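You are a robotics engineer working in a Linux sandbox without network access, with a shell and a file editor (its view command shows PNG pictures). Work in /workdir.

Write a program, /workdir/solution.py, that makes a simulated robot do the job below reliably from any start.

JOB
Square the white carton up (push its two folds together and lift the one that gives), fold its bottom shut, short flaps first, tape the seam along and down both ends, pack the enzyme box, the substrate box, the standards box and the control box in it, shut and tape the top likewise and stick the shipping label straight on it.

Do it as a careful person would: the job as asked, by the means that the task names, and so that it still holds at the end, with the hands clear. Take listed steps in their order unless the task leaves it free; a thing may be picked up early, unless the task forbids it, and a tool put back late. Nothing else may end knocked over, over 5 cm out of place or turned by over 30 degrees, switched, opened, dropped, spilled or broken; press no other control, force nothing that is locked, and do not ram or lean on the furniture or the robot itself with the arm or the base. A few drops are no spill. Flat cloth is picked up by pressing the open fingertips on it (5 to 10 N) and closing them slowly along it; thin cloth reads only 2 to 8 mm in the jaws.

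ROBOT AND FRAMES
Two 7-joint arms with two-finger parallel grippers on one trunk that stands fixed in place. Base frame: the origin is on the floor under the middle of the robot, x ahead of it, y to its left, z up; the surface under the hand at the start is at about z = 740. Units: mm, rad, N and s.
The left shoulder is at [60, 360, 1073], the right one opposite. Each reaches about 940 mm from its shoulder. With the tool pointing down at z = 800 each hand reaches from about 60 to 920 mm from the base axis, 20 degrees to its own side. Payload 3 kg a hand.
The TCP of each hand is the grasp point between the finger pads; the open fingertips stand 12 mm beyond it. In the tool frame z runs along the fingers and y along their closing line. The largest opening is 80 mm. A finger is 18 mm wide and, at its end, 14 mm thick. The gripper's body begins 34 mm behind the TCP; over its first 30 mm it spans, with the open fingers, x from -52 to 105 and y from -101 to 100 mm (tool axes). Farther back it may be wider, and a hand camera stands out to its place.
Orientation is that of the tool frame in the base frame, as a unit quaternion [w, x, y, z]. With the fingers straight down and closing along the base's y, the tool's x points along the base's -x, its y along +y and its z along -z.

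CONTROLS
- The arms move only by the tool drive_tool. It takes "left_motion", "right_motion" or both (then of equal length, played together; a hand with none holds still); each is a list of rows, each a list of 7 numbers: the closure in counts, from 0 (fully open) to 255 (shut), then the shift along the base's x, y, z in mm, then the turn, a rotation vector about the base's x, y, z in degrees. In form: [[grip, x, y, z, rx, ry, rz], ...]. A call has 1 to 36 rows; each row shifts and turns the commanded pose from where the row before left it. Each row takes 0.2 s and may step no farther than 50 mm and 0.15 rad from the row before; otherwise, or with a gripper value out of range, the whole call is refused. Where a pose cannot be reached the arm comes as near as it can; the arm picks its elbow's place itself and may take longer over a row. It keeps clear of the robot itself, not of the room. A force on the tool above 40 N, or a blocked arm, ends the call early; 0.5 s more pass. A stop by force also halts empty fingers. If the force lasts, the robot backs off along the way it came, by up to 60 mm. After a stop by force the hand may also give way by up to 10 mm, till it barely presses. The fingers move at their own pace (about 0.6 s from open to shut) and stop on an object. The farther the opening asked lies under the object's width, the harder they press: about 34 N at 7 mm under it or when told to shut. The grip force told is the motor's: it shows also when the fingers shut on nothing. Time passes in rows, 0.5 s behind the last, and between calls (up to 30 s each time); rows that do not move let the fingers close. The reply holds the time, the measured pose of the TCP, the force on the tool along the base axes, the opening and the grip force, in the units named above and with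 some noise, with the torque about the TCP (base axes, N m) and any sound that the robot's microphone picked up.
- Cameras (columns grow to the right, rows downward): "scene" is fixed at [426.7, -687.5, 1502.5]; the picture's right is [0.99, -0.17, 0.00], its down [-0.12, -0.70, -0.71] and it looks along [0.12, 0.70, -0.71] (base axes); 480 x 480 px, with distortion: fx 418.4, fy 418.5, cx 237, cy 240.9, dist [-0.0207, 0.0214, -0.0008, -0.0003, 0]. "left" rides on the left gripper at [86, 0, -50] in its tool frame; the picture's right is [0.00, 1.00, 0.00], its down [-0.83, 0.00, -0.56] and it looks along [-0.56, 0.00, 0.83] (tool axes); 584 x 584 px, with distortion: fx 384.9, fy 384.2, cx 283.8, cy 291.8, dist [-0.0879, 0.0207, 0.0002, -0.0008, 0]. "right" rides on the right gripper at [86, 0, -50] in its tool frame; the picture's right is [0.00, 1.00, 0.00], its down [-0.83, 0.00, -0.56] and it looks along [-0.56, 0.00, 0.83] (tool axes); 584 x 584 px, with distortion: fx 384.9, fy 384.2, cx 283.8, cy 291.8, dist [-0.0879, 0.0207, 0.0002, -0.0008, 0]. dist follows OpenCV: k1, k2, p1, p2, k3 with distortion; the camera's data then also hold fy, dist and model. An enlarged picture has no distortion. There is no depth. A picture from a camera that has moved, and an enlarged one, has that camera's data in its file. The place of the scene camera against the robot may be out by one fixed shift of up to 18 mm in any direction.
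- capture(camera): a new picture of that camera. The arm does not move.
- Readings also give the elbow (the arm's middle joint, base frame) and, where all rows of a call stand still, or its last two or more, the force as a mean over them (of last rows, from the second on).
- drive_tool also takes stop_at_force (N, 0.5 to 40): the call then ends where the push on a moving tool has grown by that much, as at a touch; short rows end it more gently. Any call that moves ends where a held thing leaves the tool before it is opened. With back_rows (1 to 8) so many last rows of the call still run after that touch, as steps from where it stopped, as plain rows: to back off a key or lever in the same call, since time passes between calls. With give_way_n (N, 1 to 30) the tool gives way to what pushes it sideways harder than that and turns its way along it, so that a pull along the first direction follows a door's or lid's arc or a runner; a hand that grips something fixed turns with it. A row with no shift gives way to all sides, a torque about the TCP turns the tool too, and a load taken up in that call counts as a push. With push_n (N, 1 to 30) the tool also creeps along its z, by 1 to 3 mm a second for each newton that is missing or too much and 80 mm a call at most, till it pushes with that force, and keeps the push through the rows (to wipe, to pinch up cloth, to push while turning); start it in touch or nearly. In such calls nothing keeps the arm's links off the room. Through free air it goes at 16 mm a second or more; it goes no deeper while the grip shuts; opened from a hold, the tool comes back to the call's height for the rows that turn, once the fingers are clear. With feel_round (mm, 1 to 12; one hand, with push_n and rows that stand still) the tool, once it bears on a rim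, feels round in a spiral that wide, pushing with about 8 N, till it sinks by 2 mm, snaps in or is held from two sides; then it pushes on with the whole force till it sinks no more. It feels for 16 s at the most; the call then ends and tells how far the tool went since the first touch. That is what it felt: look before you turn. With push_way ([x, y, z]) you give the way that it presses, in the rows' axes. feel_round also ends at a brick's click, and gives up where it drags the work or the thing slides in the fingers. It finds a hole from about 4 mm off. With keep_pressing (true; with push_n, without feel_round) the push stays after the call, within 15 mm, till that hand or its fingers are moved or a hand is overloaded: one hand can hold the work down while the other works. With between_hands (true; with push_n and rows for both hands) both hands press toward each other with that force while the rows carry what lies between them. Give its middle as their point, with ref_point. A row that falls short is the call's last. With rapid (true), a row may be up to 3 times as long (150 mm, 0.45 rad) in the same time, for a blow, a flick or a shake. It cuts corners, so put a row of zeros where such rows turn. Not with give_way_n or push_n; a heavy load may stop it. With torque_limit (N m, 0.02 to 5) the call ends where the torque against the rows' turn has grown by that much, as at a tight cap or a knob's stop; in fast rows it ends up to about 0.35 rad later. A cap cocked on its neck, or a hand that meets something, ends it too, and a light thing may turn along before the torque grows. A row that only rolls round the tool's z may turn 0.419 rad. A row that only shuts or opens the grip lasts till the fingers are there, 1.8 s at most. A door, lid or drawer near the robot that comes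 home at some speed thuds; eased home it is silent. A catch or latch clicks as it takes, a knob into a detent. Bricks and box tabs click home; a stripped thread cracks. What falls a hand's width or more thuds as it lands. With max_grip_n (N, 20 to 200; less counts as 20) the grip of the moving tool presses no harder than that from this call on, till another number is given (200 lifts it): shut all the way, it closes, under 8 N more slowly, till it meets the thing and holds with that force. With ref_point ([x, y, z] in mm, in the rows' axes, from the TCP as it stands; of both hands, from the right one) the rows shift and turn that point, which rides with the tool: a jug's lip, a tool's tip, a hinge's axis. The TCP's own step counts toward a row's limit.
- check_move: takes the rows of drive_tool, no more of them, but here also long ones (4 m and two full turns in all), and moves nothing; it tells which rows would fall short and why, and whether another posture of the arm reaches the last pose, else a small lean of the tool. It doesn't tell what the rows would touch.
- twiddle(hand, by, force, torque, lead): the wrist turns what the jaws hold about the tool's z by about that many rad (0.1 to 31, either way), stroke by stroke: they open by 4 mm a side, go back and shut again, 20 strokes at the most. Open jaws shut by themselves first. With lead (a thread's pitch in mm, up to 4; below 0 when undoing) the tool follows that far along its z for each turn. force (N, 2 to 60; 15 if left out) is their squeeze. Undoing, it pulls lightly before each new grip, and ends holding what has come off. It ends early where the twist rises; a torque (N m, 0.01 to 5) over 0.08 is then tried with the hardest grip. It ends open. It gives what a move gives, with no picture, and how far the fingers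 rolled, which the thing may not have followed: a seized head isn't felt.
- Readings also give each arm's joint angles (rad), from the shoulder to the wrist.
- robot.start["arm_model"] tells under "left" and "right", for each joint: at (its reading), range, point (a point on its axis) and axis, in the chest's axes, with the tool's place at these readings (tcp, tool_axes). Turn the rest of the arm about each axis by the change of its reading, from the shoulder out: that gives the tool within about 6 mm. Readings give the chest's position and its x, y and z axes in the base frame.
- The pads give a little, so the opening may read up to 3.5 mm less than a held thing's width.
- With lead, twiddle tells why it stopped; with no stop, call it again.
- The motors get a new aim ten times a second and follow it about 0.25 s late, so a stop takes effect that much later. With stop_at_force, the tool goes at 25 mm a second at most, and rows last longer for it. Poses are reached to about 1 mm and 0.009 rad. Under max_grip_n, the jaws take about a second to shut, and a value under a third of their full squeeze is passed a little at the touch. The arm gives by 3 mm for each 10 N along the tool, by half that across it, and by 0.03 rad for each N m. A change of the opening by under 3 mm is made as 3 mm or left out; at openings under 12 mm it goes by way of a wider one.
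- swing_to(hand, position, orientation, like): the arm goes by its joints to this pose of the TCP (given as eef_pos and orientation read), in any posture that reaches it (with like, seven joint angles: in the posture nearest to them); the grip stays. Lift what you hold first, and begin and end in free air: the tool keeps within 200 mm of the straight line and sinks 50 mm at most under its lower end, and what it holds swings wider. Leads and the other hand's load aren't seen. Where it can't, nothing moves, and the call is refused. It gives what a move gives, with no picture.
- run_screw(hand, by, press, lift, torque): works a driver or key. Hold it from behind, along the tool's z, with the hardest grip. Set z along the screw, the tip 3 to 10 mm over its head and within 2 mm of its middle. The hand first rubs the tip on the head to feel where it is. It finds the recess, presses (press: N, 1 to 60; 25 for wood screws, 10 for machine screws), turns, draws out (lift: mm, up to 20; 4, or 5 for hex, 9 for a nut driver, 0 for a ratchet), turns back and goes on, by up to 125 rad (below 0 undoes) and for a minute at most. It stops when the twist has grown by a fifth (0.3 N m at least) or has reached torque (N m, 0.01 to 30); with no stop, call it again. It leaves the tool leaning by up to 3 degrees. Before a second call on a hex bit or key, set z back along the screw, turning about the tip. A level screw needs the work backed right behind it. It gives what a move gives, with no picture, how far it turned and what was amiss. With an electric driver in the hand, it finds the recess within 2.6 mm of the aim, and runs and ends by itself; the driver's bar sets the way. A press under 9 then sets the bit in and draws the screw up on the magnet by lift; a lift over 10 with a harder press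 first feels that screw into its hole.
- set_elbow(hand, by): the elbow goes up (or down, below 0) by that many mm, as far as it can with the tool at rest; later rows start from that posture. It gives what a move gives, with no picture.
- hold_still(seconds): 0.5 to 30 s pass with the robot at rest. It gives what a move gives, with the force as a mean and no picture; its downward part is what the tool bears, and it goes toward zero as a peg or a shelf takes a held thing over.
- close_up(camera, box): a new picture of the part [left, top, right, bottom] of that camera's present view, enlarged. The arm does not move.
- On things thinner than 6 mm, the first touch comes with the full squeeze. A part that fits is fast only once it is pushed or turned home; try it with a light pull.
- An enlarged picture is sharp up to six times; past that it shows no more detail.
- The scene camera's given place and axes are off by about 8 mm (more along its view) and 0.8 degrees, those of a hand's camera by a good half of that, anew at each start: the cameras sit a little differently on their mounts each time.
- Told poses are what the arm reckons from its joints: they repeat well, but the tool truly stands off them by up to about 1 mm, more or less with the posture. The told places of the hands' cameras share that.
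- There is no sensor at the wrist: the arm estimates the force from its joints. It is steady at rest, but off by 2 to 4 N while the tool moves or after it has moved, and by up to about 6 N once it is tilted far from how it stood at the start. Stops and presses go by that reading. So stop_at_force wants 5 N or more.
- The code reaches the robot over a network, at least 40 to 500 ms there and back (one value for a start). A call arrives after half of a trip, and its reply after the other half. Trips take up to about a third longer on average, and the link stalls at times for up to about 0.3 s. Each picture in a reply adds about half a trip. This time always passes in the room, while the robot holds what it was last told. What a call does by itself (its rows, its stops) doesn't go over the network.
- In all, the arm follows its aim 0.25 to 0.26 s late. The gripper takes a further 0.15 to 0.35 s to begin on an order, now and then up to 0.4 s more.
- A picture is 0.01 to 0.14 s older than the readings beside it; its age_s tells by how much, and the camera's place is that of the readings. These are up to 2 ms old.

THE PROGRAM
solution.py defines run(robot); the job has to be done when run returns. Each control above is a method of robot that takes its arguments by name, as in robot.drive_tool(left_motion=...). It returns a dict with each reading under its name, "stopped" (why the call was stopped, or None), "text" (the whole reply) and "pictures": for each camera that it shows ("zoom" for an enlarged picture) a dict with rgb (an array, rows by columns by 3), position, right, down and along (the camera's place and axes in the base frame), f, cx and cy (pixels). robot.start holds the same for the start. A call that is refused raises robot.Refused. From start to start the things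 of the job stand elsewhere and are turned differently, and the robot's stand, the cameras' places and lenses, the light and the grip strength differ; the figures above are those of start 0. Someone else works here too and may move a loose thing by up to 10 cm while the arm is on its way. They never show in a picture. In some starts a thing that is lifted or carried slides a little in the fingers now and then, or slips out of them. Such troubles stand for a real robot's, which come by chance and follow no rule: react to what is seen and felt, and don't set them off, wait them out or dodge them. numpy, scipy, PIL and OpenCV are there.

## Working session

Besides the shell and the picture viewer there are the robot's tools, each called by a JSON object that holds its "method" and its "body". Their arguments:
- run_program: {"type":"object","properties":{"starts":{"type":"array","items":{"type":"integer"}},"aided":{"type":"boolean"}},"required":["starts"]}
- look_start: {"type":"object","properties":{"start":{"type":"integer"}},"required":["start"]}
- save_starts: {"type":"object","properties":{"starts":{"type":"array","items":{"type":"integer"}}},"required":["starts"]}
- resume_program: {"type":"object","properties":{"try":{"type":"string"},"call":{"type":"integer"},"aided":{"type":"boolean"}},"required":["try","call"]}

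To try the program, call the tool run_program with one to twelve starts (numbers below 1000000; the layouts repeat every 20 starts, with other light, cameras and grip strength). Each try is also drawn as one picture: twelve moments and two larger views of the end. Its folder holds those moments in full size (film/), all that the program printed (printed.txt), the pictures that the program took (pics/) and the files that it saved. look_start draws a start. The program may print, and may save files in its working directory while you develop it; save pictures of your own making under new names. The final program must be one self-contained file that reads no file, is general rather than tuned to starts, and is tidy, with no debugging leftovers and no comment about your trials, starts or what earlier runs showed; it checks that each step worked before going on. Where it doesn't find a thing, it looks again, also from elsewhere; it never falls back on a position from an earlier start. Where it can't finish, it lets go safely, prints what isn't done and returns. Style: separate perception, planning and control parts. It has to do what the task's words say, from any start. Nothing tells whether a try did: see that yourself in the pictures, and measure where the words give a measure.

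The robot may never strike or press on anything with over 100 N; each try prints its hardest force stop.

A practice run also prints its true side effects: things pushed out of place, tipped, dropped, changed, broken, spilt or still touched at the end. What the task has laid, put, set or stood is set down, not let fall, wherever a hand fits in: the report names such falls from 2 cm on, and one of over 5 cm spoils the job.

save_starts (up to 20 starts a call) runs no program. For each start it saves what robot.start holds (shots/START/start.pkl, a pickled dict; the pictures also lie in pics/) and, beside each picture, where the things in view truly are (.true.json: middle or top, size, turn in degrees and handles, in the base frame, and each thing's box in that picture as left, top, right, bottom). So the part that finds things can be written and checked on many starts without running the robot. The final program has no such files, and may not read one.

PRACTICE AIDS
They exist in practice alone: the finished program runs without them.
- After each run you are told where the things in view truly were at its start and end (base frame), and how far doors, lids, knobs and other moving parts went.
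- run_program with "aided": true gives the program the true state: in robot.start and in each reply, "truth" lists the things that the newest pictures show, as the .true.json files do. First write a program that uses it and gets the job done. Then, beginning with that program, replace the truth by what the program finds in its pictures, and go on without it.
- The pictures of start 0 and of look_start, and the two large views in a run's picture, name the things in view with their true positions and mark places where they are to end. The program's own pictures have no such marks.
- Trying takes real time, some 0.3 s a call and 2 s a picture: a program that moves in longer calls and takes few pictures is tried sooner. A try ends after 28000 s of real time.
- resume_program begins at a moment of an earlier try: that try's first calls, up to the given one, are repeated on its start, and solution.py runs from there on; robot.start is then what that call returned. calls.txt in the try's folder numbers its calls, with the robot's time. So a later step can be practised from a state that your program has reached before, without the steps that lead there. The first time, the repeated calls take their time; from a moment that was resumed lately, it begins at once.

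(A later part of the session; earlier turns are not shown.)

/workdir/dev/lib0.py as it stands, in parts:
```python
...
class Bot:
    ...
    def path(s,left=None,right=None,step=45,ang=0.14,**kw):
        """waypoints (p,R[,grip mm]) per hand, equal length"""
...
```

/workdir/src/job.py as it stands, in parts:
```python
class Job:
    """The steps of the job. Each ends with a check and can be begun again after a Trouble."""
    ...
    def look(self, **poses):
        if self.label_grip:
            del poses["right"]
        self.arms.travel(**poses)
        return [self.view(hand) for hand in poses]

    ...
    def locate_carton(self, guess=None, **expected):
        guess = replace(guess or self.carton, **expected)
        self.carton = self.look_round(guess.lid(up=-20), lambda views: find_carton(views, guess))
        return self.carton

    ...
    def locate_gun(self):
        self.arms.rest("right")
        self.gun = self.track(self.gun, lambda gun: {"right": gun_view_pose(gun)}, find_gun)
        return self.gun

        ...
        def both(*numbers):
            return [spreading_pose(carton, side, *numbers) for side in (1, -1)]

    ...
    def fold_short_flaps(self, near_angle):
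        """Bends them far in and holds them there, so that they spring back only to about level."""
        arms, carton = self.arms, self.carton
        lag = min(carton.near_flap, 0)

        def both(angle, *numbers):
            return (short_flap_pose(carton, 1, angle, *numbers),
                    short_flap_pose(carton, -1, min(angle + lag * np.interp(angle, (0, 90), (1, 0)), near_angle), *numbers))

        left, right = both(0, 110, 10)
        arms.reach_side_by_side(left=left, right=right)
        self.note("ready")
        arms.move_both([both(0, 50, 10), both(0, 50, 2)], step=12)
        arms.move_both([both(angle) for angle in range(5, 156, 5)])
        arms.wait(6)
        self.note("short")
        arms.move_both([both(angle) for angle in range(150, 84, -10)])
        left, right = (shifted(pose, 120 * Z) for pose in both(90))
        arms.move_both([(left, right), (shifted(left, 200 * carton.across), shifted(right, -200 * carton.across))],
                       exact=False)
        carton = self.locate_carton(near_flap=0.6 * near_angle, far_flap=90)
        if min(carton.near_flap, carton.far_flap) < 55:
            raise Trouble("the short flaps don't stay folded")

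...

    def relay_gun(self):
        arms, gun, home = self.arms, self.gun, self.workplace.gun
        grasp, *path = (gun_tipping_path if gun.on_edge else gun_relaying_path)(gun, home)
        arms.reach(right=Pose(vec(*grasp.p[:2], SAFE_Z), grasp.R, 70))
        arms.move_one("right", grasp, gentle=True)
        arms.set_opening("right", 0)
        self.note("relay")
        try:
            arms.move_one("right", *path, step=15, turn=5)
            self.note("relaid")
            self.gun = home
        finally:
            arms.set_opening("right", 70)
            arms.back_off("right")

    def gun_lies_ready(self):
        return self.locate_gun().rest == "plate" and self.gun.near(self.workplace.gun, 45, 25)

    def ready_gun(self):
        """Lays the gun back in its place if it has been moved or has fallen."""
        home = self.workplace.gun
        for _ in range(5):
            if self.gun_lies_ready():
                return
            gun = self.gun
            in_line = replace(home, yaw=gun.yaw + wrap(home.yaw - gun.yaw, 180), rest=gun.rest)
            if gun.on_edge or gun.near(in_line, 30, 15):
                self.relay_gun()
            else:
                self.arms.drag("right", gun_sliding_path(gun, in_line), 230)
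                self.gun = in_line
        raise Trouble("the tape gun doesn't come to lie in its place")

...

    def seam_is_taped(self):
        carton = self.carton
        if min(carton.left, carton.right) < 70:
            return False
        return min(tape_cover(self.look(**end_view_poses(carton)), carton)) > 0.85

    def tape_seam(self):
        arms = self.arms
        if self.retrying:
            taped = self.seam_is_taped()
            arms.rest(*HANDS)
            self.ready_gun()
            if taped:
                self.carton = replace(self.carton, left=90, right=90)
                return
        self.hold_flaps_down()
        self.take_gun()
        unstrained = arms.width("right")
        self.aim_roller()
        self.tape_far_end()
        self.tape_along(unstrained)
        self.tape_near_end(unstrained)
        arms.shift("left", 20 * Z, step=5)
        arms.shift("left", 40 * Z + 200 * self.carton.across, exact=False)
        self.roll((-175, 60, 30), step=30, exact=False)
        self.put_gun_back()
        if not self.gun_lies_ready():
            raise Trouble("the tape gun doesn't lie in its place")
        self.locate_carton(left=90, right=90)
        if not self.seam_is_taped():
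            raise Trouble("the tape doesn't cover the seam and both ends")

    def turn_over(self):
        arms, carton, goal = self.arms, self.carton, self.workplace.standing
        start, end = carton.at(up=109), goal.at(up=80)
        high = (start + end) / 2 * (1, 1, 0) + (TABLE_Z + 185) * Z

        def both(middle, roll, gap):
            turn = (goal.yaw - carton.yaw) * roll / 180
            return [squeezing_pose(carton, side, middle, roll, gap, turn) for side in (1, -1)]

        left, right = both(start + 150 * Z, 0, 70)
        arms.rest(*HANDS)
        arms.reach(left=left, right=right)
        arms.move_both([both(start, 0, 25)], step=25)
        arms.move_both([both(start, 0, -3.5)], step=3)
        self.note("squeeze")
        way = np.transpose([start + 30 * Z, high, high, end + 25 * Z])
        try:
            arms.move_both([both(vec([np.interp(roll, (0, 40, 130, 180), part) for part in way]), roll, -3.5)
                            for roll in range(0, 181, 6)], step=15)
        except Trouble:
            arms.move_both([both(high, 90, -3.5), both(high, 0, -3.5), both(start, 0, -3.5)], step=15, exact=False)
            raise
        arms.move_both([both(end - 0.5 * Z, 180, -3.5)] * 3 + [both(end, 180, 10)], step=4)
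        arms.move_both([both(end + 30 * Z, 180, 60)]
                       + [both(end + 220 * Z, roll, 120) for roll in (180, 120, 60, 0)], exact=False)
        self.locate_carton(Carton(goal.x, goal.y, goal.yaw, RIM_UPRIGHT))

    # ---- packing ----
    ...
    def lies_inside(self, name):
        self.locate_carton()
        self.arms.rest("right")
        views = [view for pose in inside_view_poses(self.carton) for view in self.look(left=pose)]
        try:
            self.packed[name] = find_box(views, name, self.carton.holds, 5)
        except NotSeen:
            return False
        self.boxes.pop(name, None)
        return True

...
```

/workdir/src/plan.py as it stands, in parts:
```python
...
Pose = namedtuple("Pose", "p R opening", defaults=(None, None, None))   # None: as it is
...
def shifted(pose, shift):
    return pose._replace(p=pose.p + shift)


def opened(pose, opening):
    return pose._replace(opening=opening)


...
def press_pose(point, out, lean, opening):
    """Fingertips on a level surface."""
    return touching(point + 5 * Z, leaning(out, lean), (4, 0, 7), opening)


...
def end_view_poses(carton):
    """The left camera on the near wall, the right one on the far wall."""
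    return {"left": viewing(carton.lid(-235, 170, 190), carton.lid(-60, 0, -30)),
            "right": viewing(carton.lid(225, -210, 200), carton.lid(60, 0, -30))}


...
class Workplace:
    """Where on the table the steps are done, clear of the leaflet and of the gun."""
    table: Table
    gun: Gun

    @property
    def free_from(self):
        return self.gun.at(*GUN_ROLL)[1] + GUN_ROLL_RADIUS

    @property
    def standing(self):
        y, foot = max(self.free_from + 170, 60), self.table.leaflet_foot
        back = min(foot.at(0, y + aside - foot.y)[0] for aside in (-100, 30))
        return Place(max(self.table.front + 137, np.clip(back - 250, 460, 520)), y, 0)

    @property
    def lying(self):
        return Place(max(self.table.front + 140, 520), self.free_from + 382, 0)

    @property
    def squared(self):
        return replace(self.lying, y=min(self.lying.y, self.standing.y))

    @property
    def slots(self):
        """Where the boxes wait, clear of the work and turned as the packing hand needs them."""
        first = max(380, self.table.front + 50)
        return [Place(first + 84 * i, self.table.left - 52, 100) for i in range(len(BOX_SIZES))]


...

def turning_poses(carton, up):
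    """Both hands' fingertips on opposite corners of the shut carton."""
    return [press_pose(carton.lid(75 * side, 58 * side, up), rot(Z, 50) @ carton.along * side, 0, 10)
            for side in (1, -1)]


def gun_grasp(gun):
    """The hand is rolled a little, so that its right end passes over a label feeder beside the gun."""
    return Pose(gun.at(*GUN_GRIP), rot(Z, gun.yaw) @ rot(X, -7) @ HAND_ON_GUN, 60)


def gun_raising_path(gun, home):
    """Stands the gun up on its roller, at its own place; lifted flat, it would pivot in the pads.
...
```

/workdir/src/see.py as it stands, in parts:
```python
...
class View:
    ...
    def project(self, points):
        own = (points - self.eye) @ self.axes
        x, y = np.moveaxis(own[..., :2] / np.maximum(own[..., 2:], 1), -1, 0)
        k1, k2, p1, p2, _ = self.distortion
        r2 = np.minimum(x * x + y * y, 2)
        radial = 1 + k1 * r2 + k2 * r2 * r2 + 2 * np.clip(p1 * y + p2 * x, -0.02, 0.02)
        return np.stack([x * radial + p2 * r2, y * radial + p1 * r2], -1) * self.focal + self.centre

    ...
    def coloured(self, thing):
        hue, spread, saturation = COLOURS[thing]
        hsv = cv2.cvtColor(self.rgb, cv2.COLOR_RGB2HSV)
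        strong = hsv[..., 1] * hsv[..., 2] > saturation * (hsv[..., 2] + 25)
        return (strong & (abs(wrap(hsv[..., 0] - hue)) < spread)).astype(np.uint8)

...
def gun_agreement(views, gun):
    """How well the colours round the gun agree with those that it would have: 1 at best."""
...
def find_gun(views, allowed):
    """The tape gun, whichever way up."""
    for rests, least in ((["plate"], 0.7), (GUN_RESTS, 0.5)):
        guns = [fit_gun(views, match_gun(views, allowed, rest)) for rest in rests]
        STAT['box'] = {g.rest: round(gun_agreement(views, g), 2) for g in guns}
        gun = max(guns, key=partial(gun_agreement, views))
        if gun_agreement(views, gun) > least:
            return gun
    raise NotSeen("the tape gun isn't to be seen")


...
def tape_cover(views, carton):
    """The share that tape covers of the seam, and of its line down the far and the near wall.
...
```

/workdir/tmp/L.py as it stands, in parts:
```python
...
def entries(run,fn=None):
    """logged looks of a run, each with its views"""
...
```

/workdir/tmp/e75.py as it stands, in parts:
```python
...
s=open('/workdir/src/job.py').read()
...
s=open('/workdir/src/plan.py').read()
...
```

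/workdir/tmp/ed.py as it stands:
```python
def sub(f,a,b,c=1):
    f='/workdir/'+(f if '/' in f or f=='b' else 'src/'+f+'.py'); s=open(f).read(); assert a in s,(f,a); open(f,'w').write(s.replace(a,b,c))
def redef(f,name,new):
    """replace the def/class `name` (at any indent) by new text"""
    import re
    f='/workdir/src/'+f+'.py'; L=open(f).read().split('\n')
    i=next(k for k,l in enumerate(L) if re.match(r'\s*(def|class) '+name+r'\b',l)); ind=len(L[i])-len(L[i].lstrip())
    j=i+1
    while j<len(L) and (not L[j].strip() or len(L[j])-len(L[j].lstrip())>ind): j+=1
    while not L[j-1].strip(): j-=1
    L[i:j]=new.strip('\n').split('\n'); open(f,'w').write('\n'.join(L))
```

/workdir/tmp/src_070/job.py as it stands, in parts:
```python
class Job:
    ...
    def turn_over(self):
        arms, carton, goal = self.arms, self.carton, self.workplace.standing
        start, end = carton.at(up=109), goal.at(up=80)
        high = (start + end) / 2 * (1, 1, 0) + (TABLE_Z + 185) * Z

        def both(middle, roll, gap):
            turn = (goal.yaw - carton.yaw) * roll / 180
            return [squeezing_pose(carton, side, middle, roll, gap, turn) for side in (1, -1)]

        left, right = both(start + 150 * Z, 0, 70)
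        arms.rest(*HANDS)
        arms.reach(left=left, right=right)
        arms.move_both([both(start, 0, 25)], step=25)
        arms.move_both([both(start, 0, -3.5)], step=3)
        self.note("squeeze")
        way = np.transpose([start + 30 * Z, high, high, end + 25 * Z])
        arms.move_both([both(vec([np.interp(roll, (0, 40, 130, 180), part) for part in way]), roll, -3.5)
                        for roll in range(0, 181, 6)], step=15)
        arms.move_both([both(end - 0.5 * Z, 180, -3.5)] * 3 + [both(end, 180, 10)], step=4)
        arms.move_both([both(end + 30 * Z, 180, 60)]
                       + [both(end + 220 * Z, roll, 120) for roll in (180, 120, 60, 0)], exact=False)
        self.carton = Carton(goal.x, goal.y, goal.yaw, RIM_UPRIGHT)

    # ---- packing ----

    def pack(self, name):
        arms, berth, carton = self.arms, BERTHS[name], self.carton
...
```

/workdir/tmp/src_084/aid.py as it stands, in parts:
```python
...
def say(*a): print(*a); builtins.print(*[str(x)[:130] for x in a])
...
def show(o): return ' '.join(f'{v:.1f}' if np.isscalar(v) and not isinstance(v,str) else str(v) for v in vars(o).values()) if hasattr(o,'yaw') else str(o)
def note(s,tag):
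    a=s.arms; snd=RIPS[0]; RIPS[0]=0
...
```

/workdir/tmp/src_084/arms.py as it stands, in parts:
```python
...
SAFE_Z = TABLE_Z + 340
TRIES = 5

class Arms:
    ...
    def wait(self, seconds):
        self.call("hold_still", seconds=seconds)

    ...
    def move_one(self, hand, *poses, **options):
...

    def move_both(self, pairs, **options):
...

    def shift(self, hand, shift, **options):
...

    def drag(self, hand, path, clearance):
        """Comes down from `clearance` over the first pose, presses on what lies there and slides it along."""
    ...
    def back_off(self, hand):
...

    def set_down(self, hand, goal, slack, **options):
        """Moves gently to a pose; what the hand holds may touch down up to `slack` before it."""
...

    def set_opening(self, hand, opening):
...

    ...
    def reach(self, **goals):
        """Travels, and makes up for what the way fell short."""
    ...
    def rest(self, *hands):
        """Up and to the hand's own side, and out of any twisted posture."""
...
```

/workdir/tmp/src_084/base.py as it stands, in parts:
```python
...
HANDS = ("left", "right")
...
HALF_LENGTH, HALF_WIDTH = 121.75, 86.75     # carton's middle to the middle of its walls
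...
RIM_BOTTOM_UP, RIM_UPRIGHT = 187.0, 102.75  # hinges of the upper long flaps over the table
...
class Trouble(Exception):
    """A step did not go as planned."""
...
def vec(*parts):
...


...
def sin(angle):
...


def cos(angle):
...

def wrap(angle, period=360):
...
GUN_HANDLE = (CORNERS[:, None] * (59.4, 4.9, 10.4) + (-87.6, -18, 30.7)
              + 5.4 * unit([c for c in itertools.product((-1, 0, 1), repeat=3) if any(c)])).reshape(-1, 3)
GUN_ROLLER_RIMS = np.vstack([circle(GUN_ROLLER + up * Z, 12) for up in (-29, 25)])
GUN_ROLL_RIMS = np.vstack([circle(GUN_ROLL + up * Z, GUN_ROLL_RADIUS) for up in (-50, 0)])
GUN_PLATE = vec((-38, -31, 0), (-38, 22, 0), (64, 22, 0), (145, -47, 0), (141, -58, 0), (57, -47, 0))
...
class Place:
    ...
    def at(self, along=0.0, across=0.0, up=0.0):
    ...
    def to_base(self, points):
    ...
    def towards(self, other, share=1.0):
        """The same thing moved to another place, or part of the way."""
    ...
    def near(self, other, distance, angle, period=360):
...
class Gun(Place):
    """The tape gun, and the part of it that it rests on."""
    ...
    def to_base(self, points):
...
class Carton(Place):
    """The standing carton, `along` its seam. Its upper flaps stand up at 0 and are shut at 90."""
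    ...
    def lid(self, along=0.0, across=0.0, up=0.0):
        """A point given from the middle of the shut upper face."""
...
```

```bash
cd /workdir && cat > tmp/e.py <<'EOF'
import sys; sys.path.insert(0,'tmp')
from ed import *
sub('arms','TRIES = 5','TRIES = 8')
sub('plan','''    @property
    def lying(self):''','''    @property
    def aside(self):
        """Where the carton waits while a fallen gun is seen to."""
        return replace(self.standing, y=self.free_from + 290)

    @property
    def gun_spot(self):
        """Where there is then room to turn the gun."""
        return replace(self.gun, x=self.gun.x - 10, y=self.gun.y + 80)

    @property
    def lying(self):''')
sub('plan','y=self.free_from + 290)','y=max(self.standing.y + 50, self.free_from + 290))')
redef('plan','gun_sliding_path','''
def gun_sliding_path(gun, spot, goal):
    """For a gun on its plate: to the left and to the spot, round, and from there to the goal."""
    stops = [gun, replace(gun, y=max(gun.y, spot.y)), replace(spot, yaw=gun.yaw), spot, goal]
    return [opened(gun_grasp(start.towards(end, share)), None)
            for start, end in zip(stops, stops[1:]) for share in np.linspace(0, 1, 8)]
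''')
sub('plan','''def turning_poses(''','''def carton_sliding_path(carton, goal):
    """The left fingertips on the long flap that trails, bending it down if it isn't taped."""
    angle = 90 if carton.shut else 75
    across = np.sign(carton.y - goal.y) * (HALF_WIDTH - 50 * sin(angle))
    return [press_pose(place.lid(0, across, 50 * cos(angle)), place.across, 0, 80)
            for place in (carton.towards(goal, share) for share in np.linspace(0, 1, 8))]


def turning_poses(''')
redef('job','relay_gun','''
    def bring_carton(self, goal):
        for _ in range(3):
            if self.carton.near(goal, 25, 6):
                return
            self.arms.rest(*HANDS)
            self.arms.drag("left", carton_sliding_path(self.carton, goal), 110)
            self.locate_carton(self.carton.towards(goal))
            self.arms.rest(*HANDS)

    def relay_gun(self):
        arms, gun, spot, home = self.arms, self.locate_gun(), self.workplace.gun_spot, self.workplace.gun
        if gun.rest == "plate" and abs(gun.yaw) < 115:
            goal, (grasp, *path) = home, gun_sliding_path(gun, spot, home)
        else:
            goal, (grasp, *path) = spot, (gun_tipping_path if gun.on_edge else gun_relaying_path)(gun, spot)
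        arms.reach(right=Pose(vec(*grasp.p[:2], SAFE_Z), grasp.R, 60))
        arms.move_one("right", shifted(grasp, 12 * Z), gentle=True)
        arms.set_down("right", grasp, 7)
        arms.set_opening("right", 0)
        self.note("relay")
        try:
            arms.move_one("right", *path, step=15, turn=5)
            self.note("relaid")
            self.gun = goal
        finally:
            arms.set_opening("right", 70)
            arms.back_off("right")
''')
redef('job','gun_lies_ready','''
    def gun_lies_ready(self):
        with suppress(NotSeen):
            return self.locate_gun().rest == "plate" and self.gun.near(self.workplace.gun, 35, 18)
        return False
''')
redef('job','ready_gun','''
    def ready_gun(self):
        """Lays the gun back in its place if it has been moved or has fallen."""
        for _ in range(5):
            if self.gun_lies_ready():
                self.bring_carton(self.workplace.standing)
                return
            self.bring_carton(self.workplace.aside)
            self.relay_gun()
        raise Trouble("the tape gun doesn't come to lie in its place")
''')
sub('job','''            taped = self.seam_is_taped()
            arms.rest(*HANDS)
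            self.ready_gun()
            if taped:
                self.carton = replace(self.carton, left=90, right=90)
                return
''','''            taped = self.seam_is_taped()
            arms.rest(*HANDS)
            self.ready_gun()
            if taped:
                return
''')
redef('job','seam_is_taped','''
    def seam_is_taped(self):
        carton = self.carton
        if min(carton.left, carton.right) < 70 or min(tape_cover(self.look(**end_view_poses(carton)), carton)) < 0.85:
            return False
        self.carton = replace(carton, left=90, right=90)
        return True
''')
sub('see','''        gun = max(guns, key=partial(gun_agreement, views))
        if gun_agreement(views, gun) > least:
            return gun
''','''        gun = max(guns, key=partial(gun_agreement, views))
        if gun_agreement(views, gun) > least:
            return replace(gun, yaw=wrap(gun.yaw))
''')
sub('job','''        left, right = (shifted(pose, 120 * Z) for pose in both(90))
''','''        left, right = (shifted(pose, 120 * Z + 40 * end * carton.along) for pose, end in zip(both(90), (1, -1)))
''')
sub('job','''        lag = min(carton.near_flap, 0)

''','''        lag = min(carton.near_flap, 0)
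        if self.retrying and min(carton.near_flap - 0.5 * near_angle, carton.far_flap - 78) > 0:
            return

''')
sub('job','''        start, end = carton.at(up=109), goal.at(up=80)
''','''        if carton.rim == RIM_UPRIGHT:
            return
        start, end = carton.at(up=109), goal.at(up=80)
''')
sub('job','''        arms.move_both([both(end - 0.5 * Z, 180, -3.5)] * 3 + [both(end, 180, 10)], step=4)
''','''        self.carton = Carton(goal.x, goal.y, goal.yaw, RIM_UPRIGHT)
        with suppress(Trouble):
            arms.move_both([both(end - 0.5 * Z, 180, -3.5)] * 3, step=4)
        arms.move_both([both(end, 180, 10)], step=4)
''')
sub('job','''        self.locate_carton(Carton(goal.x, goal.y, goal.yaw, RIM_UPRIGHT))
''','''        self.locate_carton()
''')
EOF
python3 tmp/e.py && cat > src/extra.py <<'EOF'

DROPS=[(14,0),(29,0),(20,0),(29,110),(25,0),(29,200)]
def test(s):
    a=s.arms
    a.rest(*HANDS)
    while True:
        s.ready_gun(); say('ready',NCALL[0],show(s.gun))
        if not DROPS: return
        n,h=DROPS.pop(0)
        g=gun_grasp(s.gun); a.reach(right=shifted(g,40*Z)); a.move_one('right',g,Pose(),step=8); a.set_opening('right',0)
        try:
            a.move_one('right',*gun_raising_path(s.gun,s.workplace.gun)[:n])
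            if h: a.shift('right',h*Z); a.move_one('right',Pose(vec(s.carton.x+120,s.carton.y-170,a.aim['right'].p[2])))
        except Trouble as t: say(t)
        with suppress(Trouble): a.set_opening('right',80)
        a.wait(2); a.back_off('right'); a.rest('right'); s.locate_carton(); a.rest(*HANDS)
        with suppress(Trouble): say('dropped',n,h,NCALL[0],show(s.locate_gun()))
Job.tape_seam=test
EOF
./b && python3 tmp/smoke.py && ./b upto flip extra
```

```text
smoke ok 553
```

{"method": "run_program", "body": {"starts": [42,46,54,55], "aided": true}}

```text
start 42: the program ran to its end; ended at 1883 s after 684 calls; force stops 0; side effects: none; picture: runs/087_start42/film.png
truly, at the start (base frame, mm): white carton middle [671.0, 225.0, 742.0], turned -87.0 degrees; enzyme box middle [654.0, 442.0, 758.0], turned 118.0 degrees; white carton inside top [626.0, 222.0, 828.0], turned -87.0 degrees; substrate box middle [657.0, 589.0, 759.0], turned 10.0 degrees; standards box middle [510.0, 508.0, 757.0], turned -178.0 degrees; control box middle [778.0, 455.0, 756.0], turned -38.0 degrees; shipping label middle [662.0, -315.0, 815.0], turned -112.0 degrees; white carton back bottom flap middle [587.0, 50.0, 752.0], turned to 0.0 degrees (shut 90.0, open 0.0); white carton right bottom flap middle [592.0, 15.0, 745.0], turned to -0.0 degrees (shut 90.0, open 0.0); white carton front bottom flap middle [577.0, 220.0, 742.0], turned to 0.0 degrees (shut 90.0, open 0.0); white carton back wall middle [680.0, 55.0, 752.0], turned to 178.0 degrees (shut 90.0, open 0.0); white carton left bottom flap middle [579.0, 255.0, 749.0], turned to 0.0 degrees (shut 90.0, open 0.0); blue tape gun middle [643.0, -131.0, 769.0], turned -3.0 degrees
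truly, at the end (base frame, mm): white carton middle [592.0, 306.0, 876.0], turned -180.0 degrees; enzyme box middle [587.0, 646.0, 758.0], turned 99.0 degrees; substrate box middle [669.0, 650.0, 759.0], turned 100.0 degrees; standards box middle [502.0, 649.0, 757.0], turned -79.0 degrees; control box middle [754.0, 648.0, 756.0], turned 99.0 degrees; shipping label middle [662.0, -315.0, 815.0], turned -112.0 degrees; white carton front bottom flap middle [592.0, 272.0, 953.0], turned to 52.5 degrees (shut 90.0, open 0.0); white carton right bottom flap middle [510.0, 218.0, 924.0], turned to 89.6 degrees (shut 90.0, open 0.0); blue tape gun middle [817.0, -47.0, 793.0], turned -158.0 degrees; white carton right wall middle [467.0, 219.0, 876.0], turned to 87.7 degrees (shut 90.0, open 0.0); white carton back bottom flap middle [586.0, 167.0, 953.0], turned to 52.8 degrees (shut 90.0, open 0.0); white carton back wall middle [586.0, 133.0, 876.0], turned to 92.3 degrees (shut 90.0, open 0.0); white carton left bottom flap middle [668.0, 221.0, 923.0], turned to 90.6 degrees (shut 90.0, open 0.0); white carton front top flap middle [592.0, 305.0, 783.0], turned to 2.1 degrees (shut 90.0, open 0.0); white carton left wall middle [711.0, 219.0, 876.0], turned to 87.7 degrees (shut 90.0, open 0.0); white carton right top flap middle [467.0, 219.0, 787.0], turned to 0.0 degrees (shut 90.0, open 0.0)
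truly, parts that move: white carton back bottom flap turns from 90 (shut) to 0 (open) degrees: 0 at the start, -86.5 to 90.3 on the way, 52.8 at the end; white carton right bottom flap turns from 90 (shut) to 0 (open) degrees: -0 at the start, -0 to 150.5 on the way, 89.6 at the end; white carton front bottom flap turns from 90 (shut) to 0 (open) degrees: 0 at the start, -85.9 to 90.3 on the way, 52.5 at the end; white carton back wall turns from 90 (shut) to 0 (open) degrees: 178 at the start, 45 to 178 on the way, 92.3 at the end; white carton left bottom flap turns from 90 (shut) to 0 (open) degrees: 0 at the start, 0 to 152.6 on the way, 90.6 at the end; white carton left wall turns from 90 (shut) to 0 (open) degrees: 2 at the start, 2 to 135 on the way, 87.7 at the end; white carton left top flap turns from 90 (shut) to 0 (open) degrees: 0 at the start, 0 to 0 on the way, -0 at the end; white carton front top flap turns from 90 (shut) to 0 (open) degrees: 0 at the start, -0.5 to 3.5 on the way, 2.1 at the end
ready 153 643.6 -130.0 -2.9 plate
dropped 14 0 169 604.6 -82.5 -31.6 plate
ready 234 644.6 -132.3 -3.0 plate
dropped 29 0 250 496.2 -85.7 -166.1 tape
ready 336 643.4 -130.9 -2.7 plate
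dropped 20 0 354 575.0 -83.4 -8.8 roll
ready 441 644.0 -133.2 -3.3 plate
AGAIN tape1 535 the right hand fell 230 mm short.
AGAIN tape1 556 the right hand fell 232 mm short.
AGAIN tape1 577 the right hand fell 231 mm short.
AGAIN tape1 598 the right hand fell 231 mm short.
AGAIN tape1 619 the right hand fell 231 mm short.
AGAIN tape1 641 the right hand fell 231 mm short.
AGAIN tape1 662 the right hand fell 232 mm short.
AGAIN tape1 683 the right hand fell 231 mm short.
FAILED tape1

start 46: the program ran to its end; ended at 2082 s after 794 calls; force stops 0; side effects: none; picture: runs/087_start46/film.png
truly, at the start (base frame, mm): white carton middle [500.0, 198.0, 742.0], turned -77.0 degrees; enzyme box middle [595.0, 534.0, 758.0], turned 47.0 degrees; white carton inside top [456.0, 188.0, 828.0], turned -77.0 degrees; substrate box middle [492.0, 524.0, 759.0], turned -122.0 degrees; standards box middle [395.0, 387.0, 757.0], turned 135.0 degrees; control box middle [741.0, 443.0, 756.0], turned -145.0 degrees; shipping label middle [635.0, -341.0, 815.0], turned -66.0 degrees; white carton back bottom flap middle [448.0, 11.0, 752.0], turned to 0.0 degrees (shut 90.0, open 0.0); white carton back wall middle [539.0, 33.0, 752.0], turned to 178.0 degrees (shut 90.0, open 0.0); white carton back top flap middle [630.0, 54.0, 752.0], turned to 0.0 degrees (shut 90.0, open 0.0); white carton front bottom flap middle [409.0, 176.0, 742.0], turned to 0.0 degrees (shut 90.0, open 0.0); blue tape gun middle [540.0, -142.0, 769.0], turned -6.0 degrees; white carton left bottom flap middle [404.0, 211.0, 749.0], turned to 0.0 degrees (shut 90.0, open 0.0); white carton left wall middle [492.0, 232.0, 749.0], turned to 2.0 degrees (shut 90.0, open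 0.0); white carton front top flap middle [591.0, 220.0, 742.0], turned to 0.0 degrees (shut 90.0, open 0.0); white carton left top flap middle [579.0, 253.0, 749.0], turned to 0.0 degrees (shut 90.0, open 0.0)
truly, at the end (base frame, mm): white carton middle [477.0, 296.0, 876.0], turned -176.0 degrees; enzyme box middle [633.0, 647.0, 758.0], turned 101.0 degrees; substrate box middle [465.0, 647.0, 759.0], turned -80.0 degrees; standards box middle [381.0, 648.0, 757.0], turned 100.0 degrees; control box middle [548.0, 649.0, 756.0], turned -79.0 degrees; shipping label middle [635.0, -341.0, 815.0], turned -66.0 degrees; white carton front bottom flap middle [479.0, 262.0, 953.0], turned to 52.5 degrees (shut 90.0, open 0.0); white carton back bottom flap middle [493.0, 158.0, 953.0], turned to 52.7 degrees (shut 90.0, open 0.0); white carton left bottom flap middle [565.0, 214.0, 923.0], turned to 90.3 degrees (shut 90.0, open 0.0); white carton back wall middle [496.0, 123.0, 876.0], turned to 88.0 degrees (shut 90.0, open 0.0); white carton left wall middle [608.0, 219.0, 876.0], turned to 92.0 degrees (shut 90.0, open 0.0); white carton right bottom flap middle [408.0, 205.0, 923.0], turned to 89.9 degrees (shut 90.0, open 0.0); blue tape gun middle [708.0, 40.0, 769.0], turned -169.0 degrees; white carton front top flap middle [477.0, 294.0, 783.0], turned to 2.0 degrees (shut 90.0, open 0.0); white carton right wall middle [365.0, 200.0, 876.0], turned to 92.0 degrees (shut 90.0, open 0.0); white carton back top flap middle [496.0, 123.0, 783.0], turned to -0.2 degrees (shut 90.0, open 0.0)
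truly, parts that move: white carton back bottom flap turns from 90 (shut) to 0 (open) degrees: 0 at the start, -85.6 to 90.3 on the way, 52.7 at the end; white carton back wall turns from 90 (shut) to 0 (open) degrees: 178 at the start, 45 to 178 on the way, 88 at the end; white carton back top flap turns from 90 (shut) to 0 (open) degrees: 0 at the start, -0.7 to 3.5 on the way, -0.2 at the end; white carton front bottom flap turns from 90 (shut) to 0 (open) degrees: 0 at the start, -86.1 to 90.4 on the way, 52.5 at the end; white carton left bottom flap turns from 90 (shut) to 0 (open) degrees: 0 at the start, 0 to 152.4 on the way, 90.3 at the end; white carton left wall turns from 90 (shut) to 0 (open) degrees: 2 at the start, 2 to 135 on the way, 92 at the end; white carton front top flap turns from 90 (shut) to 0 (open) degrees: 0 at the start, -0.7 to 3.6 on the way, 2 at the end; white carton left top flap turns from 90 (shut) to 0 (open) degrees: 0 at the start, 0 to 0 on the way, -0 at the end
ready 158 539.8 -141.6 -6.4 plate
dropped 14 0 173 470.4 -93.8 -44.7 plate
ready 239 539.9 -142.8 -6.5 plate
dropped 29 0 255 410.8 -81.2 178.5 roll
ready 345 540.4 -144.2 -7.1 plate
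  off 382 tape1 find_gun {'y': -3.7}
dropped 20 0 360 558.3 -138.7 -1.6 tape
  off 430 tape1 find_gun {'x': 54.4, 'y': 7.5, 'yaw': -14.7}
  off 434 tape1 find_gun {'x': 55.8, 'y': 6.7, 'yaw': -14.5}
AGAIN tape1 436 a thing isn't found where it seemed to be.
  off 452 tape1 find_gun {'x': 54.2, 'y': 7.4, 'yaw': -14.5}
  off 456 tape1 find_gun {'x': 54.5, 'y': 7.2, 'yaw': -14.5}
AGAIN tape1 458 a thing isn't found where it seemed to be.
  off 495 tape1 find_gun {'x': 55.7, 'y': 6.4, 'yaw': -14.8}
  off 499 tape1 find_gun {'x': 55.3, 'y': 6.4, 'yaw': -14.4}
AGAIN tape1 501 a thing isn't found where it seemed to be.
  off 537 tape1 find_gun {'x': 55.8, 'y': 7.1, 'yaw': -15.3}
  off 541 tape1 find_gun {'x': 55.2, 'y': 6.2, 'yaw': -14.6}
AGAIN tape1 543 a thing isn't found where it seemed to be.
ready 654 540.4 -141.7 -6.7 plate
dropped 29 110 672 707.0 39.9 -170.0 plate
AGAIN tape1 729 the right hand fell 181 mm short.
AGAIN tape1 750 the right hand fell 181 mm short.
AGAIN tape1 772 the right hand fell 180 mm short.
AGAIN tape1 793 the right hand fell 180 mm short.
FAILED tape1

start 54: the program ran to its end; ended at 1266 s after 631 calls; force stops 0; side effects: none; picture: runs/087_start54/film.png
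truly, at the start (base frame, mm): white carton middle [550.0, 170.0, 742.0], turned -90.0 degrees; enzyme box middle [482.0, 365.0, 758.0], turned 105.0 degrees; white carton inside top [505.0, 170.0, 828.0], turned -90.0 degrees; substrate box middle [726.0, 345.0, 759.0], turned -146.0 degrees; standards box middle [548.0, 518.0, 757.0], turned -81.0 degrees; control box middle [696.0, 509.0, 756.0], turned 125.0 degrees; shipping label middle [575.0, -370.0, 815.0], turned -90.0 degrees; white carton left bottom flap middle [460.0, 205.0, 749.0], turned to 0.0 degrees (shut 90.0, open 0.0); white carton back wall middle [550.0, 0.0, 752.0], turned to 178.0 degrees (shut 90.0, open 0.0); white carton back top flap middle [644.0, 0.0, 752.0], turned to 0.0 degrees (shut 90.0, open 0.0); white carton right wall middle [550.0, -35.0, 745.0], turned to 2.0 degrees (shut 90.0, open 0.0); white carton front bottom flap middle [456.0, 170.0, 742.0], turned to 0.0 degrees (shut 90.0, open 0.0); white carton right top flap middle [640.0, -35.0, 745.0], turned to -0.0 degrees (shut 90.0, open 0.0); white carton left wall middle [550.0, 205.0, 749.0], turned to 2.0 degrees (shut 90.0, open 0.0); white carton back bottom flap middle [456.0, 0.0, 752.0], turned to 0.0 degrees (shut 90.0, open 0.0); white carton right bottom flap middle [460.0, -35.0, 745.0], turned to -0.0 degrees (shut 90.0, open 0.0)
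truly, at the end (base frame, mm): white carton middle [501.0, 228.0, 876.0], turned -175.0 degrees; enzyme box middle [487.0, 595.0, 758.0], turned 100.0 degrees; standards box middle [570.0, 595.0, 757.0], turned -80.0 degrees; control box middle [654.0, 595.0, 756.0], turned 99.0 degrees; shipping label middle [575.0, -370.0, 815.0], turned -90.0 degrees; white carton back bottom flap middle [516.0, 90.0, 953.0], turned to 52.6 degrees (shut 90.0, open 0.0); white carton left bottom flap middle [588.0, 147.0, 924.0], turned to 89.5 degrees (shut 90.0, open 0.0); white carton left wall middle [631.0, 152.0, 876.0], turned to 91.5 degrees (shut 90.0, open 0.0); white carton back wall middle [519.0, 55.0, 876.0], turned to 88.5 degrees (shut 90.0, open 0.0); white carton front bottom flap middle [503.0, 194.0, 954.0], turned to 52.3 degrees (shut 90.0, open 0.0); blue tape gun middle [739.0, 0.0, 769.0], turned -169.0 degrees; white carton left top flap middle [631.0, 152.0, 787.0], turned to -0.0 degrees (shut 90.0, open 0.0); white carton right bottom flap middle [431.0, 137.0, 923.0], turned to 90.5 degrees (shut 90.0, open 0.0); white carton back top flap middle [519.0, 55.0, 783.0], turned to -0.1 degrees (shut 90.0, open 0.0); white carton front top flap middle [501.0, 227.0, 783.0], turned to 2.2 degrees (shut 90.0, open 0.0); white carton right wall middle [388.0, 132.0, 876.0], turned to 91.5 degrees (shut 90.0, open 0.0)
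truly, parts that move: white carton left bottom flap turns from 90 (shut) to 0 (open) degrees: 0 at the start, 0 to 150 on the way, 89.5 at the end; white carton back wall turns from 90 (shut) to 0 (open) degrees: 178 at the start, 45 to 178 on the way, 88.5 at the end; white carton back top flap turns from 90 (shut) to 0 (open) degrees: 0 at the start, -0.7 to 3.4 on the way, -0.1 at the end; white carton right wall turns from 90 (shut) to 0 (open) degrees: 2 at the start, 2 to 135 on the way, 91.5 at the end; white carton front bottom flap turns from 90 (shut) to 0 (open) degrees: 0 at the start, -86.3 to 90.3 on the way, 52.3 at the end; white carton right top flap turns from 90 (shut) to 0 (open) degrees: -0 at the start, -0 to -0 on the way, 0 at the end; white carton left wall turns from 90 (shut) to 0 (open) degrees: 2 at the start, 2 to 135 on the way, 91.5 at the end; white carton back bottom flap turns from 90 (shut) to 0 (open) degrees: 0 at the start, -86 to 90.3 on the way, 52.6 at the end
ready 145 558.5 -214.9 -0.0 plate
dropped 14 0 160 511.5 -156.8 -38.4 plate
ready 226 559.9 -217.1 -0.3 plate
the arm stopped: stopped in row 13 (right hand): the held thing left the tool; the commanded pose is now the measured one
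dropped 29 0 241 514.1 -168.7 -25.9 plate
ready 307 560.9 -217.2 -0.3 plate
dropped 20 0 323 487.2 -134.5 -28.9 plate
ready 409 558.7 -218.8 0.0 plate
dropped 29 110 427 739.5 -0.7 -169.1 plate
AGAIN tape1 482 the right hand fell 189 mm short.
AGAIN tape1 503 the right hand fell 189 mm short.
AGAIN tape1 524 the right hand fell 189 mm short.
AGAIN tape1 546 the right hand fell 189 mm short.
AGAIN tape1 567 the right hand fell 190 mm short.
AGAIN tape1 588 the right hand fell 190 mm short.
AGAIN tape1 609 the right hand fell 190 mm short.
AGAIN tape1 630 the right hand fell 190 mm short.
FAILED tape1

start 55: the program ran to its end; ended at 1442 s after 549 calls; force stops 0; side effects: kit carton back bottom is still touched; picture: runs/087_start55/film.png
truly, at the start (base frame, mm): white carton middle [500.0, 70.0, 742.0], turned -90.0 degrees; enzyme box middle [364.0, 362.0, 758.0], turned -82.0 degrees; white carton inside top [455.0, 70.0, 828.0], turned -90.0 degrees; substrate box middle [729.0, 388.0, 759.0], turned -176.0 degrees; standards box middle [570.0, 240.0, 757.0], turned -164.0 degrees; control box middle [688.0, 179.0, 756.0], turned 35.0 degrees; shipping label middle [525.0, -470.0, 815.0], turned -90.0 degrees; white carton back wall middle [500.0, -100.0, 752.0], turned to 178.0 degrees (shut 90.0, open 0.0); white carton right wall middle [500.0, -135.0, 745.0], turned to 2.0 degrees (shut 90.0, open 0.0); white carton back top flap middle [594.0, -100.0, 752.0], turned to 0.0 degrees (shut 90.0, open 0.0); white carton right top flap middle [590.0, -135.0, 745.0], turned to -0.0 degrees (shut 90.0, open 0.0); white carton back bottom flap middle [406.0, -100.0, 752.0], turned to 0.0 degrees (shut 90.0, open 0.0); white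 carton right bottom flap middle [410.0, -135.0, 745.0], turned to -0.0 degrees (shut 90.0, open 0.0); blue tape gun middle [508.0, -315.0, 769.0], turned 0.0 degrees; white carton left bottom flap middle [410.0, 105.0, 749.0], turned to 0.0 degrees (shut 90.0, open 0.0); white carton left wall middle [500.0, 105.0, 749.0], turned to 2.0 degrees (shut 90.0, open 0.0)
truly, at the end (base frame, mm): white carton middle [524.0, 196.0, 876.0], turned 179.0 degrees; substrate box middle [632.0, 494.0, 759.0], turned -80.0 degrees; standards box middle [549.0, 494.0, 757.0], turned -80.0 degrees; control box middle [463.0, 495.0, 756.0], turned 99.0 degrees; shipping label middle [525.0, -470.0, 815.0], turned -90.0 degrees; white carton back wall middle [518.0, 23.0, 876.0], turned to 91.1 degrees (shut 90.0, open 0.0); white carton right wall middle [399.0, 111.0, 876.0], turned to 88.9 degrees (shut 90.0, open 0.0); white carton right bottom flap middle [443.0, 110.0, 923.0], turned to 90.0 degrees (shut 90.0, open 0.0); white carton back bottom flap middle [519.0, 58.0, 952.0], turned to 54.4 degrees (shut 90.0, open 0.0); white carton back top flap middle [518.0, 23.0, 783.0], turned to -0.0 degrees (shut 90.0, open 0.0); blue tape gun middle [520.0, -90.0, 767.0], turned -6.0 degrees; white carton right top flap middle [399.0, 111.0, 787.0], turned to 0.0 degrees (shut 90.0, open 0.0); white carton front bottom flap middle [524.0, 162.0, 953.0], turned to 52.4 degrees (shut 90.0, open 0.0); white carton left bottom flap middle [600.0, 109.0, 923.0], turned to 90.6 degrees (shut 90.0, open 0.0); white carton front top flap middle [524.0, 196.0, 783.0], turned to 1.1 degrees (shut 90.0, open 0.0)
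truly, parts that move: white carton back wall turns from 90 (shut) to 0 (open) degrees: 178 at the start, 45 to 178 on the way, 91.1 at the end; white carton right wall turns from 90 (shut) to 0 (open) degrees: 2 at the start, 2 to 135 on the way, 88.9 at the end; white carton back top flap turns from 90 (shut) to 0 (open) degrees: 0 at the start, -0.8 to 3.6 on the way, -0 at the end; white carton right top flap turns from 90 (shut) to 0 (open) degrees: -0 at the start, -0 to -0 on the way, 0 at the end; white carton back bottom flap turns from 90 (shut) to 0 (open) degrees: 0 at the start, -86.1 to 90.3 on the way, 54.4 at the end; white carton right bottom flap turns from 90 (shut) to 0 (open) degrees: -0 at the start, -0 to 151.6 on the way, 90 at the end; white carton left bottom flap turns from 90 (shut) to 0 (open) degrees: 0 at the start, 0 to 152.4 on the way, 90.6 at the end; white carton left wall turns from 90 (shut) to 0 (open) degrees: 2 at the start, 2 to 135 on the way, 88.7 at the end
ready 146 508.7 -314.9 -0.1 plate
dropped 14 0 161 463.7 -260.5 -40.2 plate
ready 227 509.1 -317.1 -0.0 plate
dropped 29 0 242 387.9 -261.6 174.3 roll
ready 328 510.6 -316.2 0.4 plate
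dropped 20 0 343 519.7 -91.3 -6.3 hub
AGAIN tape1 398 row 6 (right hand): the force on the tool changed by as much as was asked
AGAIN tape1 419 row 6 (right hand): the force on the tool changed by as much as was asked
AGAIN tape1 440 row 6 (right hand): the force on the tool changed by as much as was asked
AGAIN tape1 462 row 6 (right hand): the force on the tool changed by as much as was asked
AGAIN tape1 483 row 6 (right hand): the force on the tool changed by as much as was asked
AGAIN tape1 505 row 6 (right hand): the force on the tool changed by as much as was asked
AGAIN tape1 526 row 6 (right hand): the force on the tool changed by as much as was asked
AGAIN tape1 548 row 6 (right hand): the force on the tool changed by as much as was asked
FAILED tape1
```

```bash
cd /workdir; ./q 087_start46 360 460 | grep -v carton| cut -c1-150; ./q 087_start46 543 654 | grep -v carton | cut -c1-150;  ./q 087_start42 441 536 | grep -v carton | cut -c1-150; cat tmp/L.py; grep -n "def draw" -A12 tmp/S.py
```

```text
  unseen 364 find_gun the tape gun isn't to be seen 0
  382 gun  558.3 -138.7 -1.6 tape  s0.00 {'plate': (0.14), 'hub': (0.13), 'roll': (0.17), 'tape': (0.5), 'roller': (0.17)} {'y': -3.7}
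  off 382 tape1 find_gun {'y': -3.7}
  unseen 386 find_gun the tape gun isn't to be seen 0
  405 gun  560.1 -136.9 -0.1 tape  s0.00 {'plate': (0.15), 'hub': (0.17), 'roll': (0.2), 'tape': (0.55), 'roller': (0.17)} 
  430 gun  623.2 -70.6 -15.7 roller  s0.00 {'plate': (0.26), 'hub': (0.22), 'roll': (0.43), 'tape': (0.46), 'roller': (0.51)} {'x': 54.4, 'y': 7.5, 'y
  off 430 tape1 find_gun {'x': 54.4, 'y': 7.5, 'yaw': -14.7}
  432 gun  559.3 -135.9 -0.3 tape  s0.00 {'plate': (0.24), 'hub': (0.24), 'roll': (0.34), 'tape': (0.6), 'roller': (0.35)} 
  434 gun  624.5 -71.4 -15.5 roller  s0.00 {'plate': (0.27), 'hub': (0.21), 'roll': (0.43), 'tape': (0.46), 'roller': (0.51)} {'x': 55.8, 'y': 6.7, 'y
  off 434 tape1 find_gun {'x': 55.8, 'y': 6.7, 'yaw': -14.5}
  436 gun  559.3 -135.7 -0.3 tape  s0.00 {'plate': (0.34), 'hub': (0.24), 'roll': (0.34), 'tape': (0.6), 'roller': (0.36)} 
  436  r[-1 -2  1]w79.9q-0.0,0.4,0.6,1.5,-0.1,1.5,0.6 
  452 gun  622.9 -70.7 -15.5 roller  s0.00 {'plate': (0.26), 'hub': (0.2), 'roll': (0.43), 'tape': (0.46), 'roller': (0.51)} {'x': 54.2, 'y': 7.4, 'ya
  off 452 tape1 find_gun {'x': 54.2, 'y': 7.4, 'yaw': -14.5}
  454 gun  559.2 -136.1 -0.4 tape  s0.00 {'plate': (0.35), 'hub': (0.25), 'roll': (0.34), 'tape': (0.61), 'roller': (0.35)} 
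  456 gun  623.2 -70.8 -15.5 roller  s0.00 {'plate': (0.27), 'hub': (0.22), 'roll': (0.43), 'tape': (0.46), 'roller': (0.51)} {'x': 54.5, 'y': 7.2, 'y
  off 456 tape1 find_gun {'x': 54.5, 'y': 7.2, 'yaw': -14.5}
  458 gun  559.4 -135.9 -0.4 tape  s0.00 {'plate': (0.2), 'hub': (0.24), 'roll': (0.34), 'tape': (0.61), 'roller': (0.36)} 
  458  r[0 0 0]w79.9q-0.2,0.5,0.8,1.5,-0.2,1.6,0.6 
  543 gun  559.4 -135.9 -0.3 tape  s0.00 {'plate': (0.25), 'hub': (0.23), 'roll': (0.35), 'tape': (0.61), 'roller': (0.37)} 
  543  r[-1 -1  1]w79.9q-0.1,0.5,0.7,1.6,-0.1,1.5,0.6 
  unseen 558 find_gun the tape gun isn't to be seen 0
  576 gun  559.9 -137.2 -0.7 tape  s0.00 {'plate': (0.22), 'hub': (0.15), 'roll': (0.22), 'tape': (0.68), 'roller': (0.2)} 
  unseen 580 find_gun the tape gun isn't to be seen 0
  598 gun  559.3 -137.3 -0.9 tape  s0.00 {'plate': (0.21), 'hub': (0.15), 'roll': (0.21), 'tape': (0.67), 'roller': (0.17)} 
  604 relay r[-2  0  2]w34.0q-0.1,0.0,0.6,2.4,-0.0,0.7,0.6 
  608 relaid r[-1 -2 -4]w34.0q1.6,0.4,-0.9,2.7,0.0,-0.6,1.9 
  short 612 right 255 [1.27, -0.31, -0.73, 2.26, 2.85, -0.57, -1.8]
  615 gun  562.8 -47.7 -8.5 plate  s0.00 {'plate': (0.86)} 
  617 gun  563.2 -47.5 -8.5 plate  s0.00 {'plate': (0.87)} 
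  621 gun  562.9 -47.4 -8.5 plate  s0.00 {'plate': (0.88)} 
  625 relay r[-1  0  4]w23.4q0.2,0.7,0.3,1.9,-0.1,0.9,0.8 
  626 relaid r[-1  2  6]w22.8q0.1,0.5,0.3,2.2,-0.1,0.8,0.6 
  632 gun  540.4 -141.7 -6.7 plate  s0.00 {'plate': (0.87)} 
ready 654 540.4 -141.7 -6.7 plate
ready 441 644.0 -133.2 -3.3 plate
  heard 448 thud
  unseen 463 find_gun the tape gun isn't to be seen 0
  unseen 481 find_gun the tape gun isn't to be seen 0
  unseen 485 find_gun the tape gun isn't to be seen 0
  503 gun  807.8 -19.2 -158.0 roll  s0.00 {'plate': (0.2), 'hub': (0.19), 'roll': (0.55), 'tape': (0.22), 'roller': (0.22)} 
  short 504 right 83 [0.2, 1.04, 0.56, 0.47, -0.34, 1.94, 0.48]
  505 gun  803.0 -20.9 -155.9 roll  s0.00 {'plate': (0.27), 'hub': (0.21), 'roll': (0.72), 'tape': (0.42), 'roller': (0.53)} 
  short 507 right 404 [0.31, 1.2, 0.58, 0.09, -0.45, 2.12, 0.41]
  short 524 right 11 [0.35, 0.97, 0.47, 0.5, -0.1, 1.71, -1.51]
  short 531 right 80 [0.23, 1.0, 0.4, 0.52, -0.2, 1.91, 0.46]
  532 gun  803.3 -20.6 -156.0 roll  s0.00 {'plate': (0.27), 'hub': (0.21), 'roll': (0.72), 'tape': (0.43), 'roller': (0.54)} 
  short 533 right 231 [0.26, 1.03, 0.36, 0.47, -0.18, 1.94, 0.44]
  short 535 right 230 [0.26, 1.04, 0.36, 0.44, -0.19, 1.94, 0.44]
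  535  r[ 1 -1  0]w60.0q0.3,1.0,0.4,0.4,-0.2,1.9,0.4 
exec(open('/workdir/tmp/S.py').read())
def dec(o):
    if isinstance(o,tuple) and len(o) and isinstance(o[0],str) and o[0]=='@': return globals()[o[1]](**dec(o[2]))
    return {k:dec(v) for k,v in o.items()} if isinstance(o,dict) else o
def entries(run,fn=None):
    """logged looks of a run, each with its views"""
    d='/workdir/runs/'+run; L=pickle.load(open(d+'/log.pkl','rb'))['log']
    F=[(f,json.load(open(f[:-3]+'json'))['position']) for h in HANDS for f in glob.glob(d+f'/pics/*_{h}.png')]
    P=vec([p for f,p in F]); N=vec([int(f.split('/')[-1].split('_')[0]) for f,p in F])
    for e in L:
        if fn and e['fn']!=fn: continue
        fs=[F[np.argmin(np.linalg.norm(P-eye,axis=1)+.002*abs(N-e['call']*1.13))][0] for eye in e['eyes']]
        e['files']=fs; e['views']=[View(pic(f),e['mounts'][f.split('_')[-1][:-4]]) for f in fs]; e['true']=dec(e['true']); e['args']=[dec(a) for a in e['args']]; yield e
26:def draw(v,slabs,k=1):
27-    im=cv2.resize(np.clip(v.rgb,0,255).astype(np.uint8)[...,::-1],None,fx=k,fy=k,interpolation=cv2.INTER_CUBIC); o=Outline(v,slabs); P=o.points(slabs)
28-    for u,n in zip(v.project(P),o.nearness(P,3)): cv2.circle(im,tuple(np.rint(((u+.5)*k-.5)*16).astype(int).tolist()),20,(0,255,0) if n>.4 else (0,0,255),-1,cv2.LINE_AA,4)
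29-    return im
```

```bash
cd /workdir && cat > tmp/t.py <<'EOF'
exec(open('/workdir/tmp/L.py').read())
ims=[]
for run,calls,g in (('087_start46',(386,430,432),Gun(559.3,-136,-.3,'tape')),('087_start42',(505,),Gun(803,-21,-156,'roll'))):
  for e in entries(run,'find_gun'):
    if e['call'] in calls:
        v=e['views'][0]; im=np.ascontiguousarray(np.clip(v.rgb,0,255).astype(np.uint8)[...,::-1])
        for c,col in(('gun',(255,255,0)),('tape',(0,255,255))): cv2.drawContours(im,cv2.findContours(v.coloured(c),cv2.RETR_LIST,cv2.CHAIN_APPROX_NONE)[0],-1,col,1)
        for p in (GUN_HANDLE,GUN_ROLL_RIMS,GUN_ROLLER_RIMS,GUN_PLATE): cv2.polylines(im,[cv2.convexHull(v.project(g.to_base(p)).astype(np.int32))],1,(0,0,255),1)
        u=v.project(g.at(up=60)).astype(int); im=np.pad(im,((150,150),(150,150),(0,0)))[u[1]:u[1]+300,u[0]:u[0]+300]; ims.append(cv2.resize(im,(400,400)))
cv2.imwrite('/workdir/tmp/m1.jpg',np.hstack(ims))
EOF
python3 tmp/t.py
```

```text
(no output)
```

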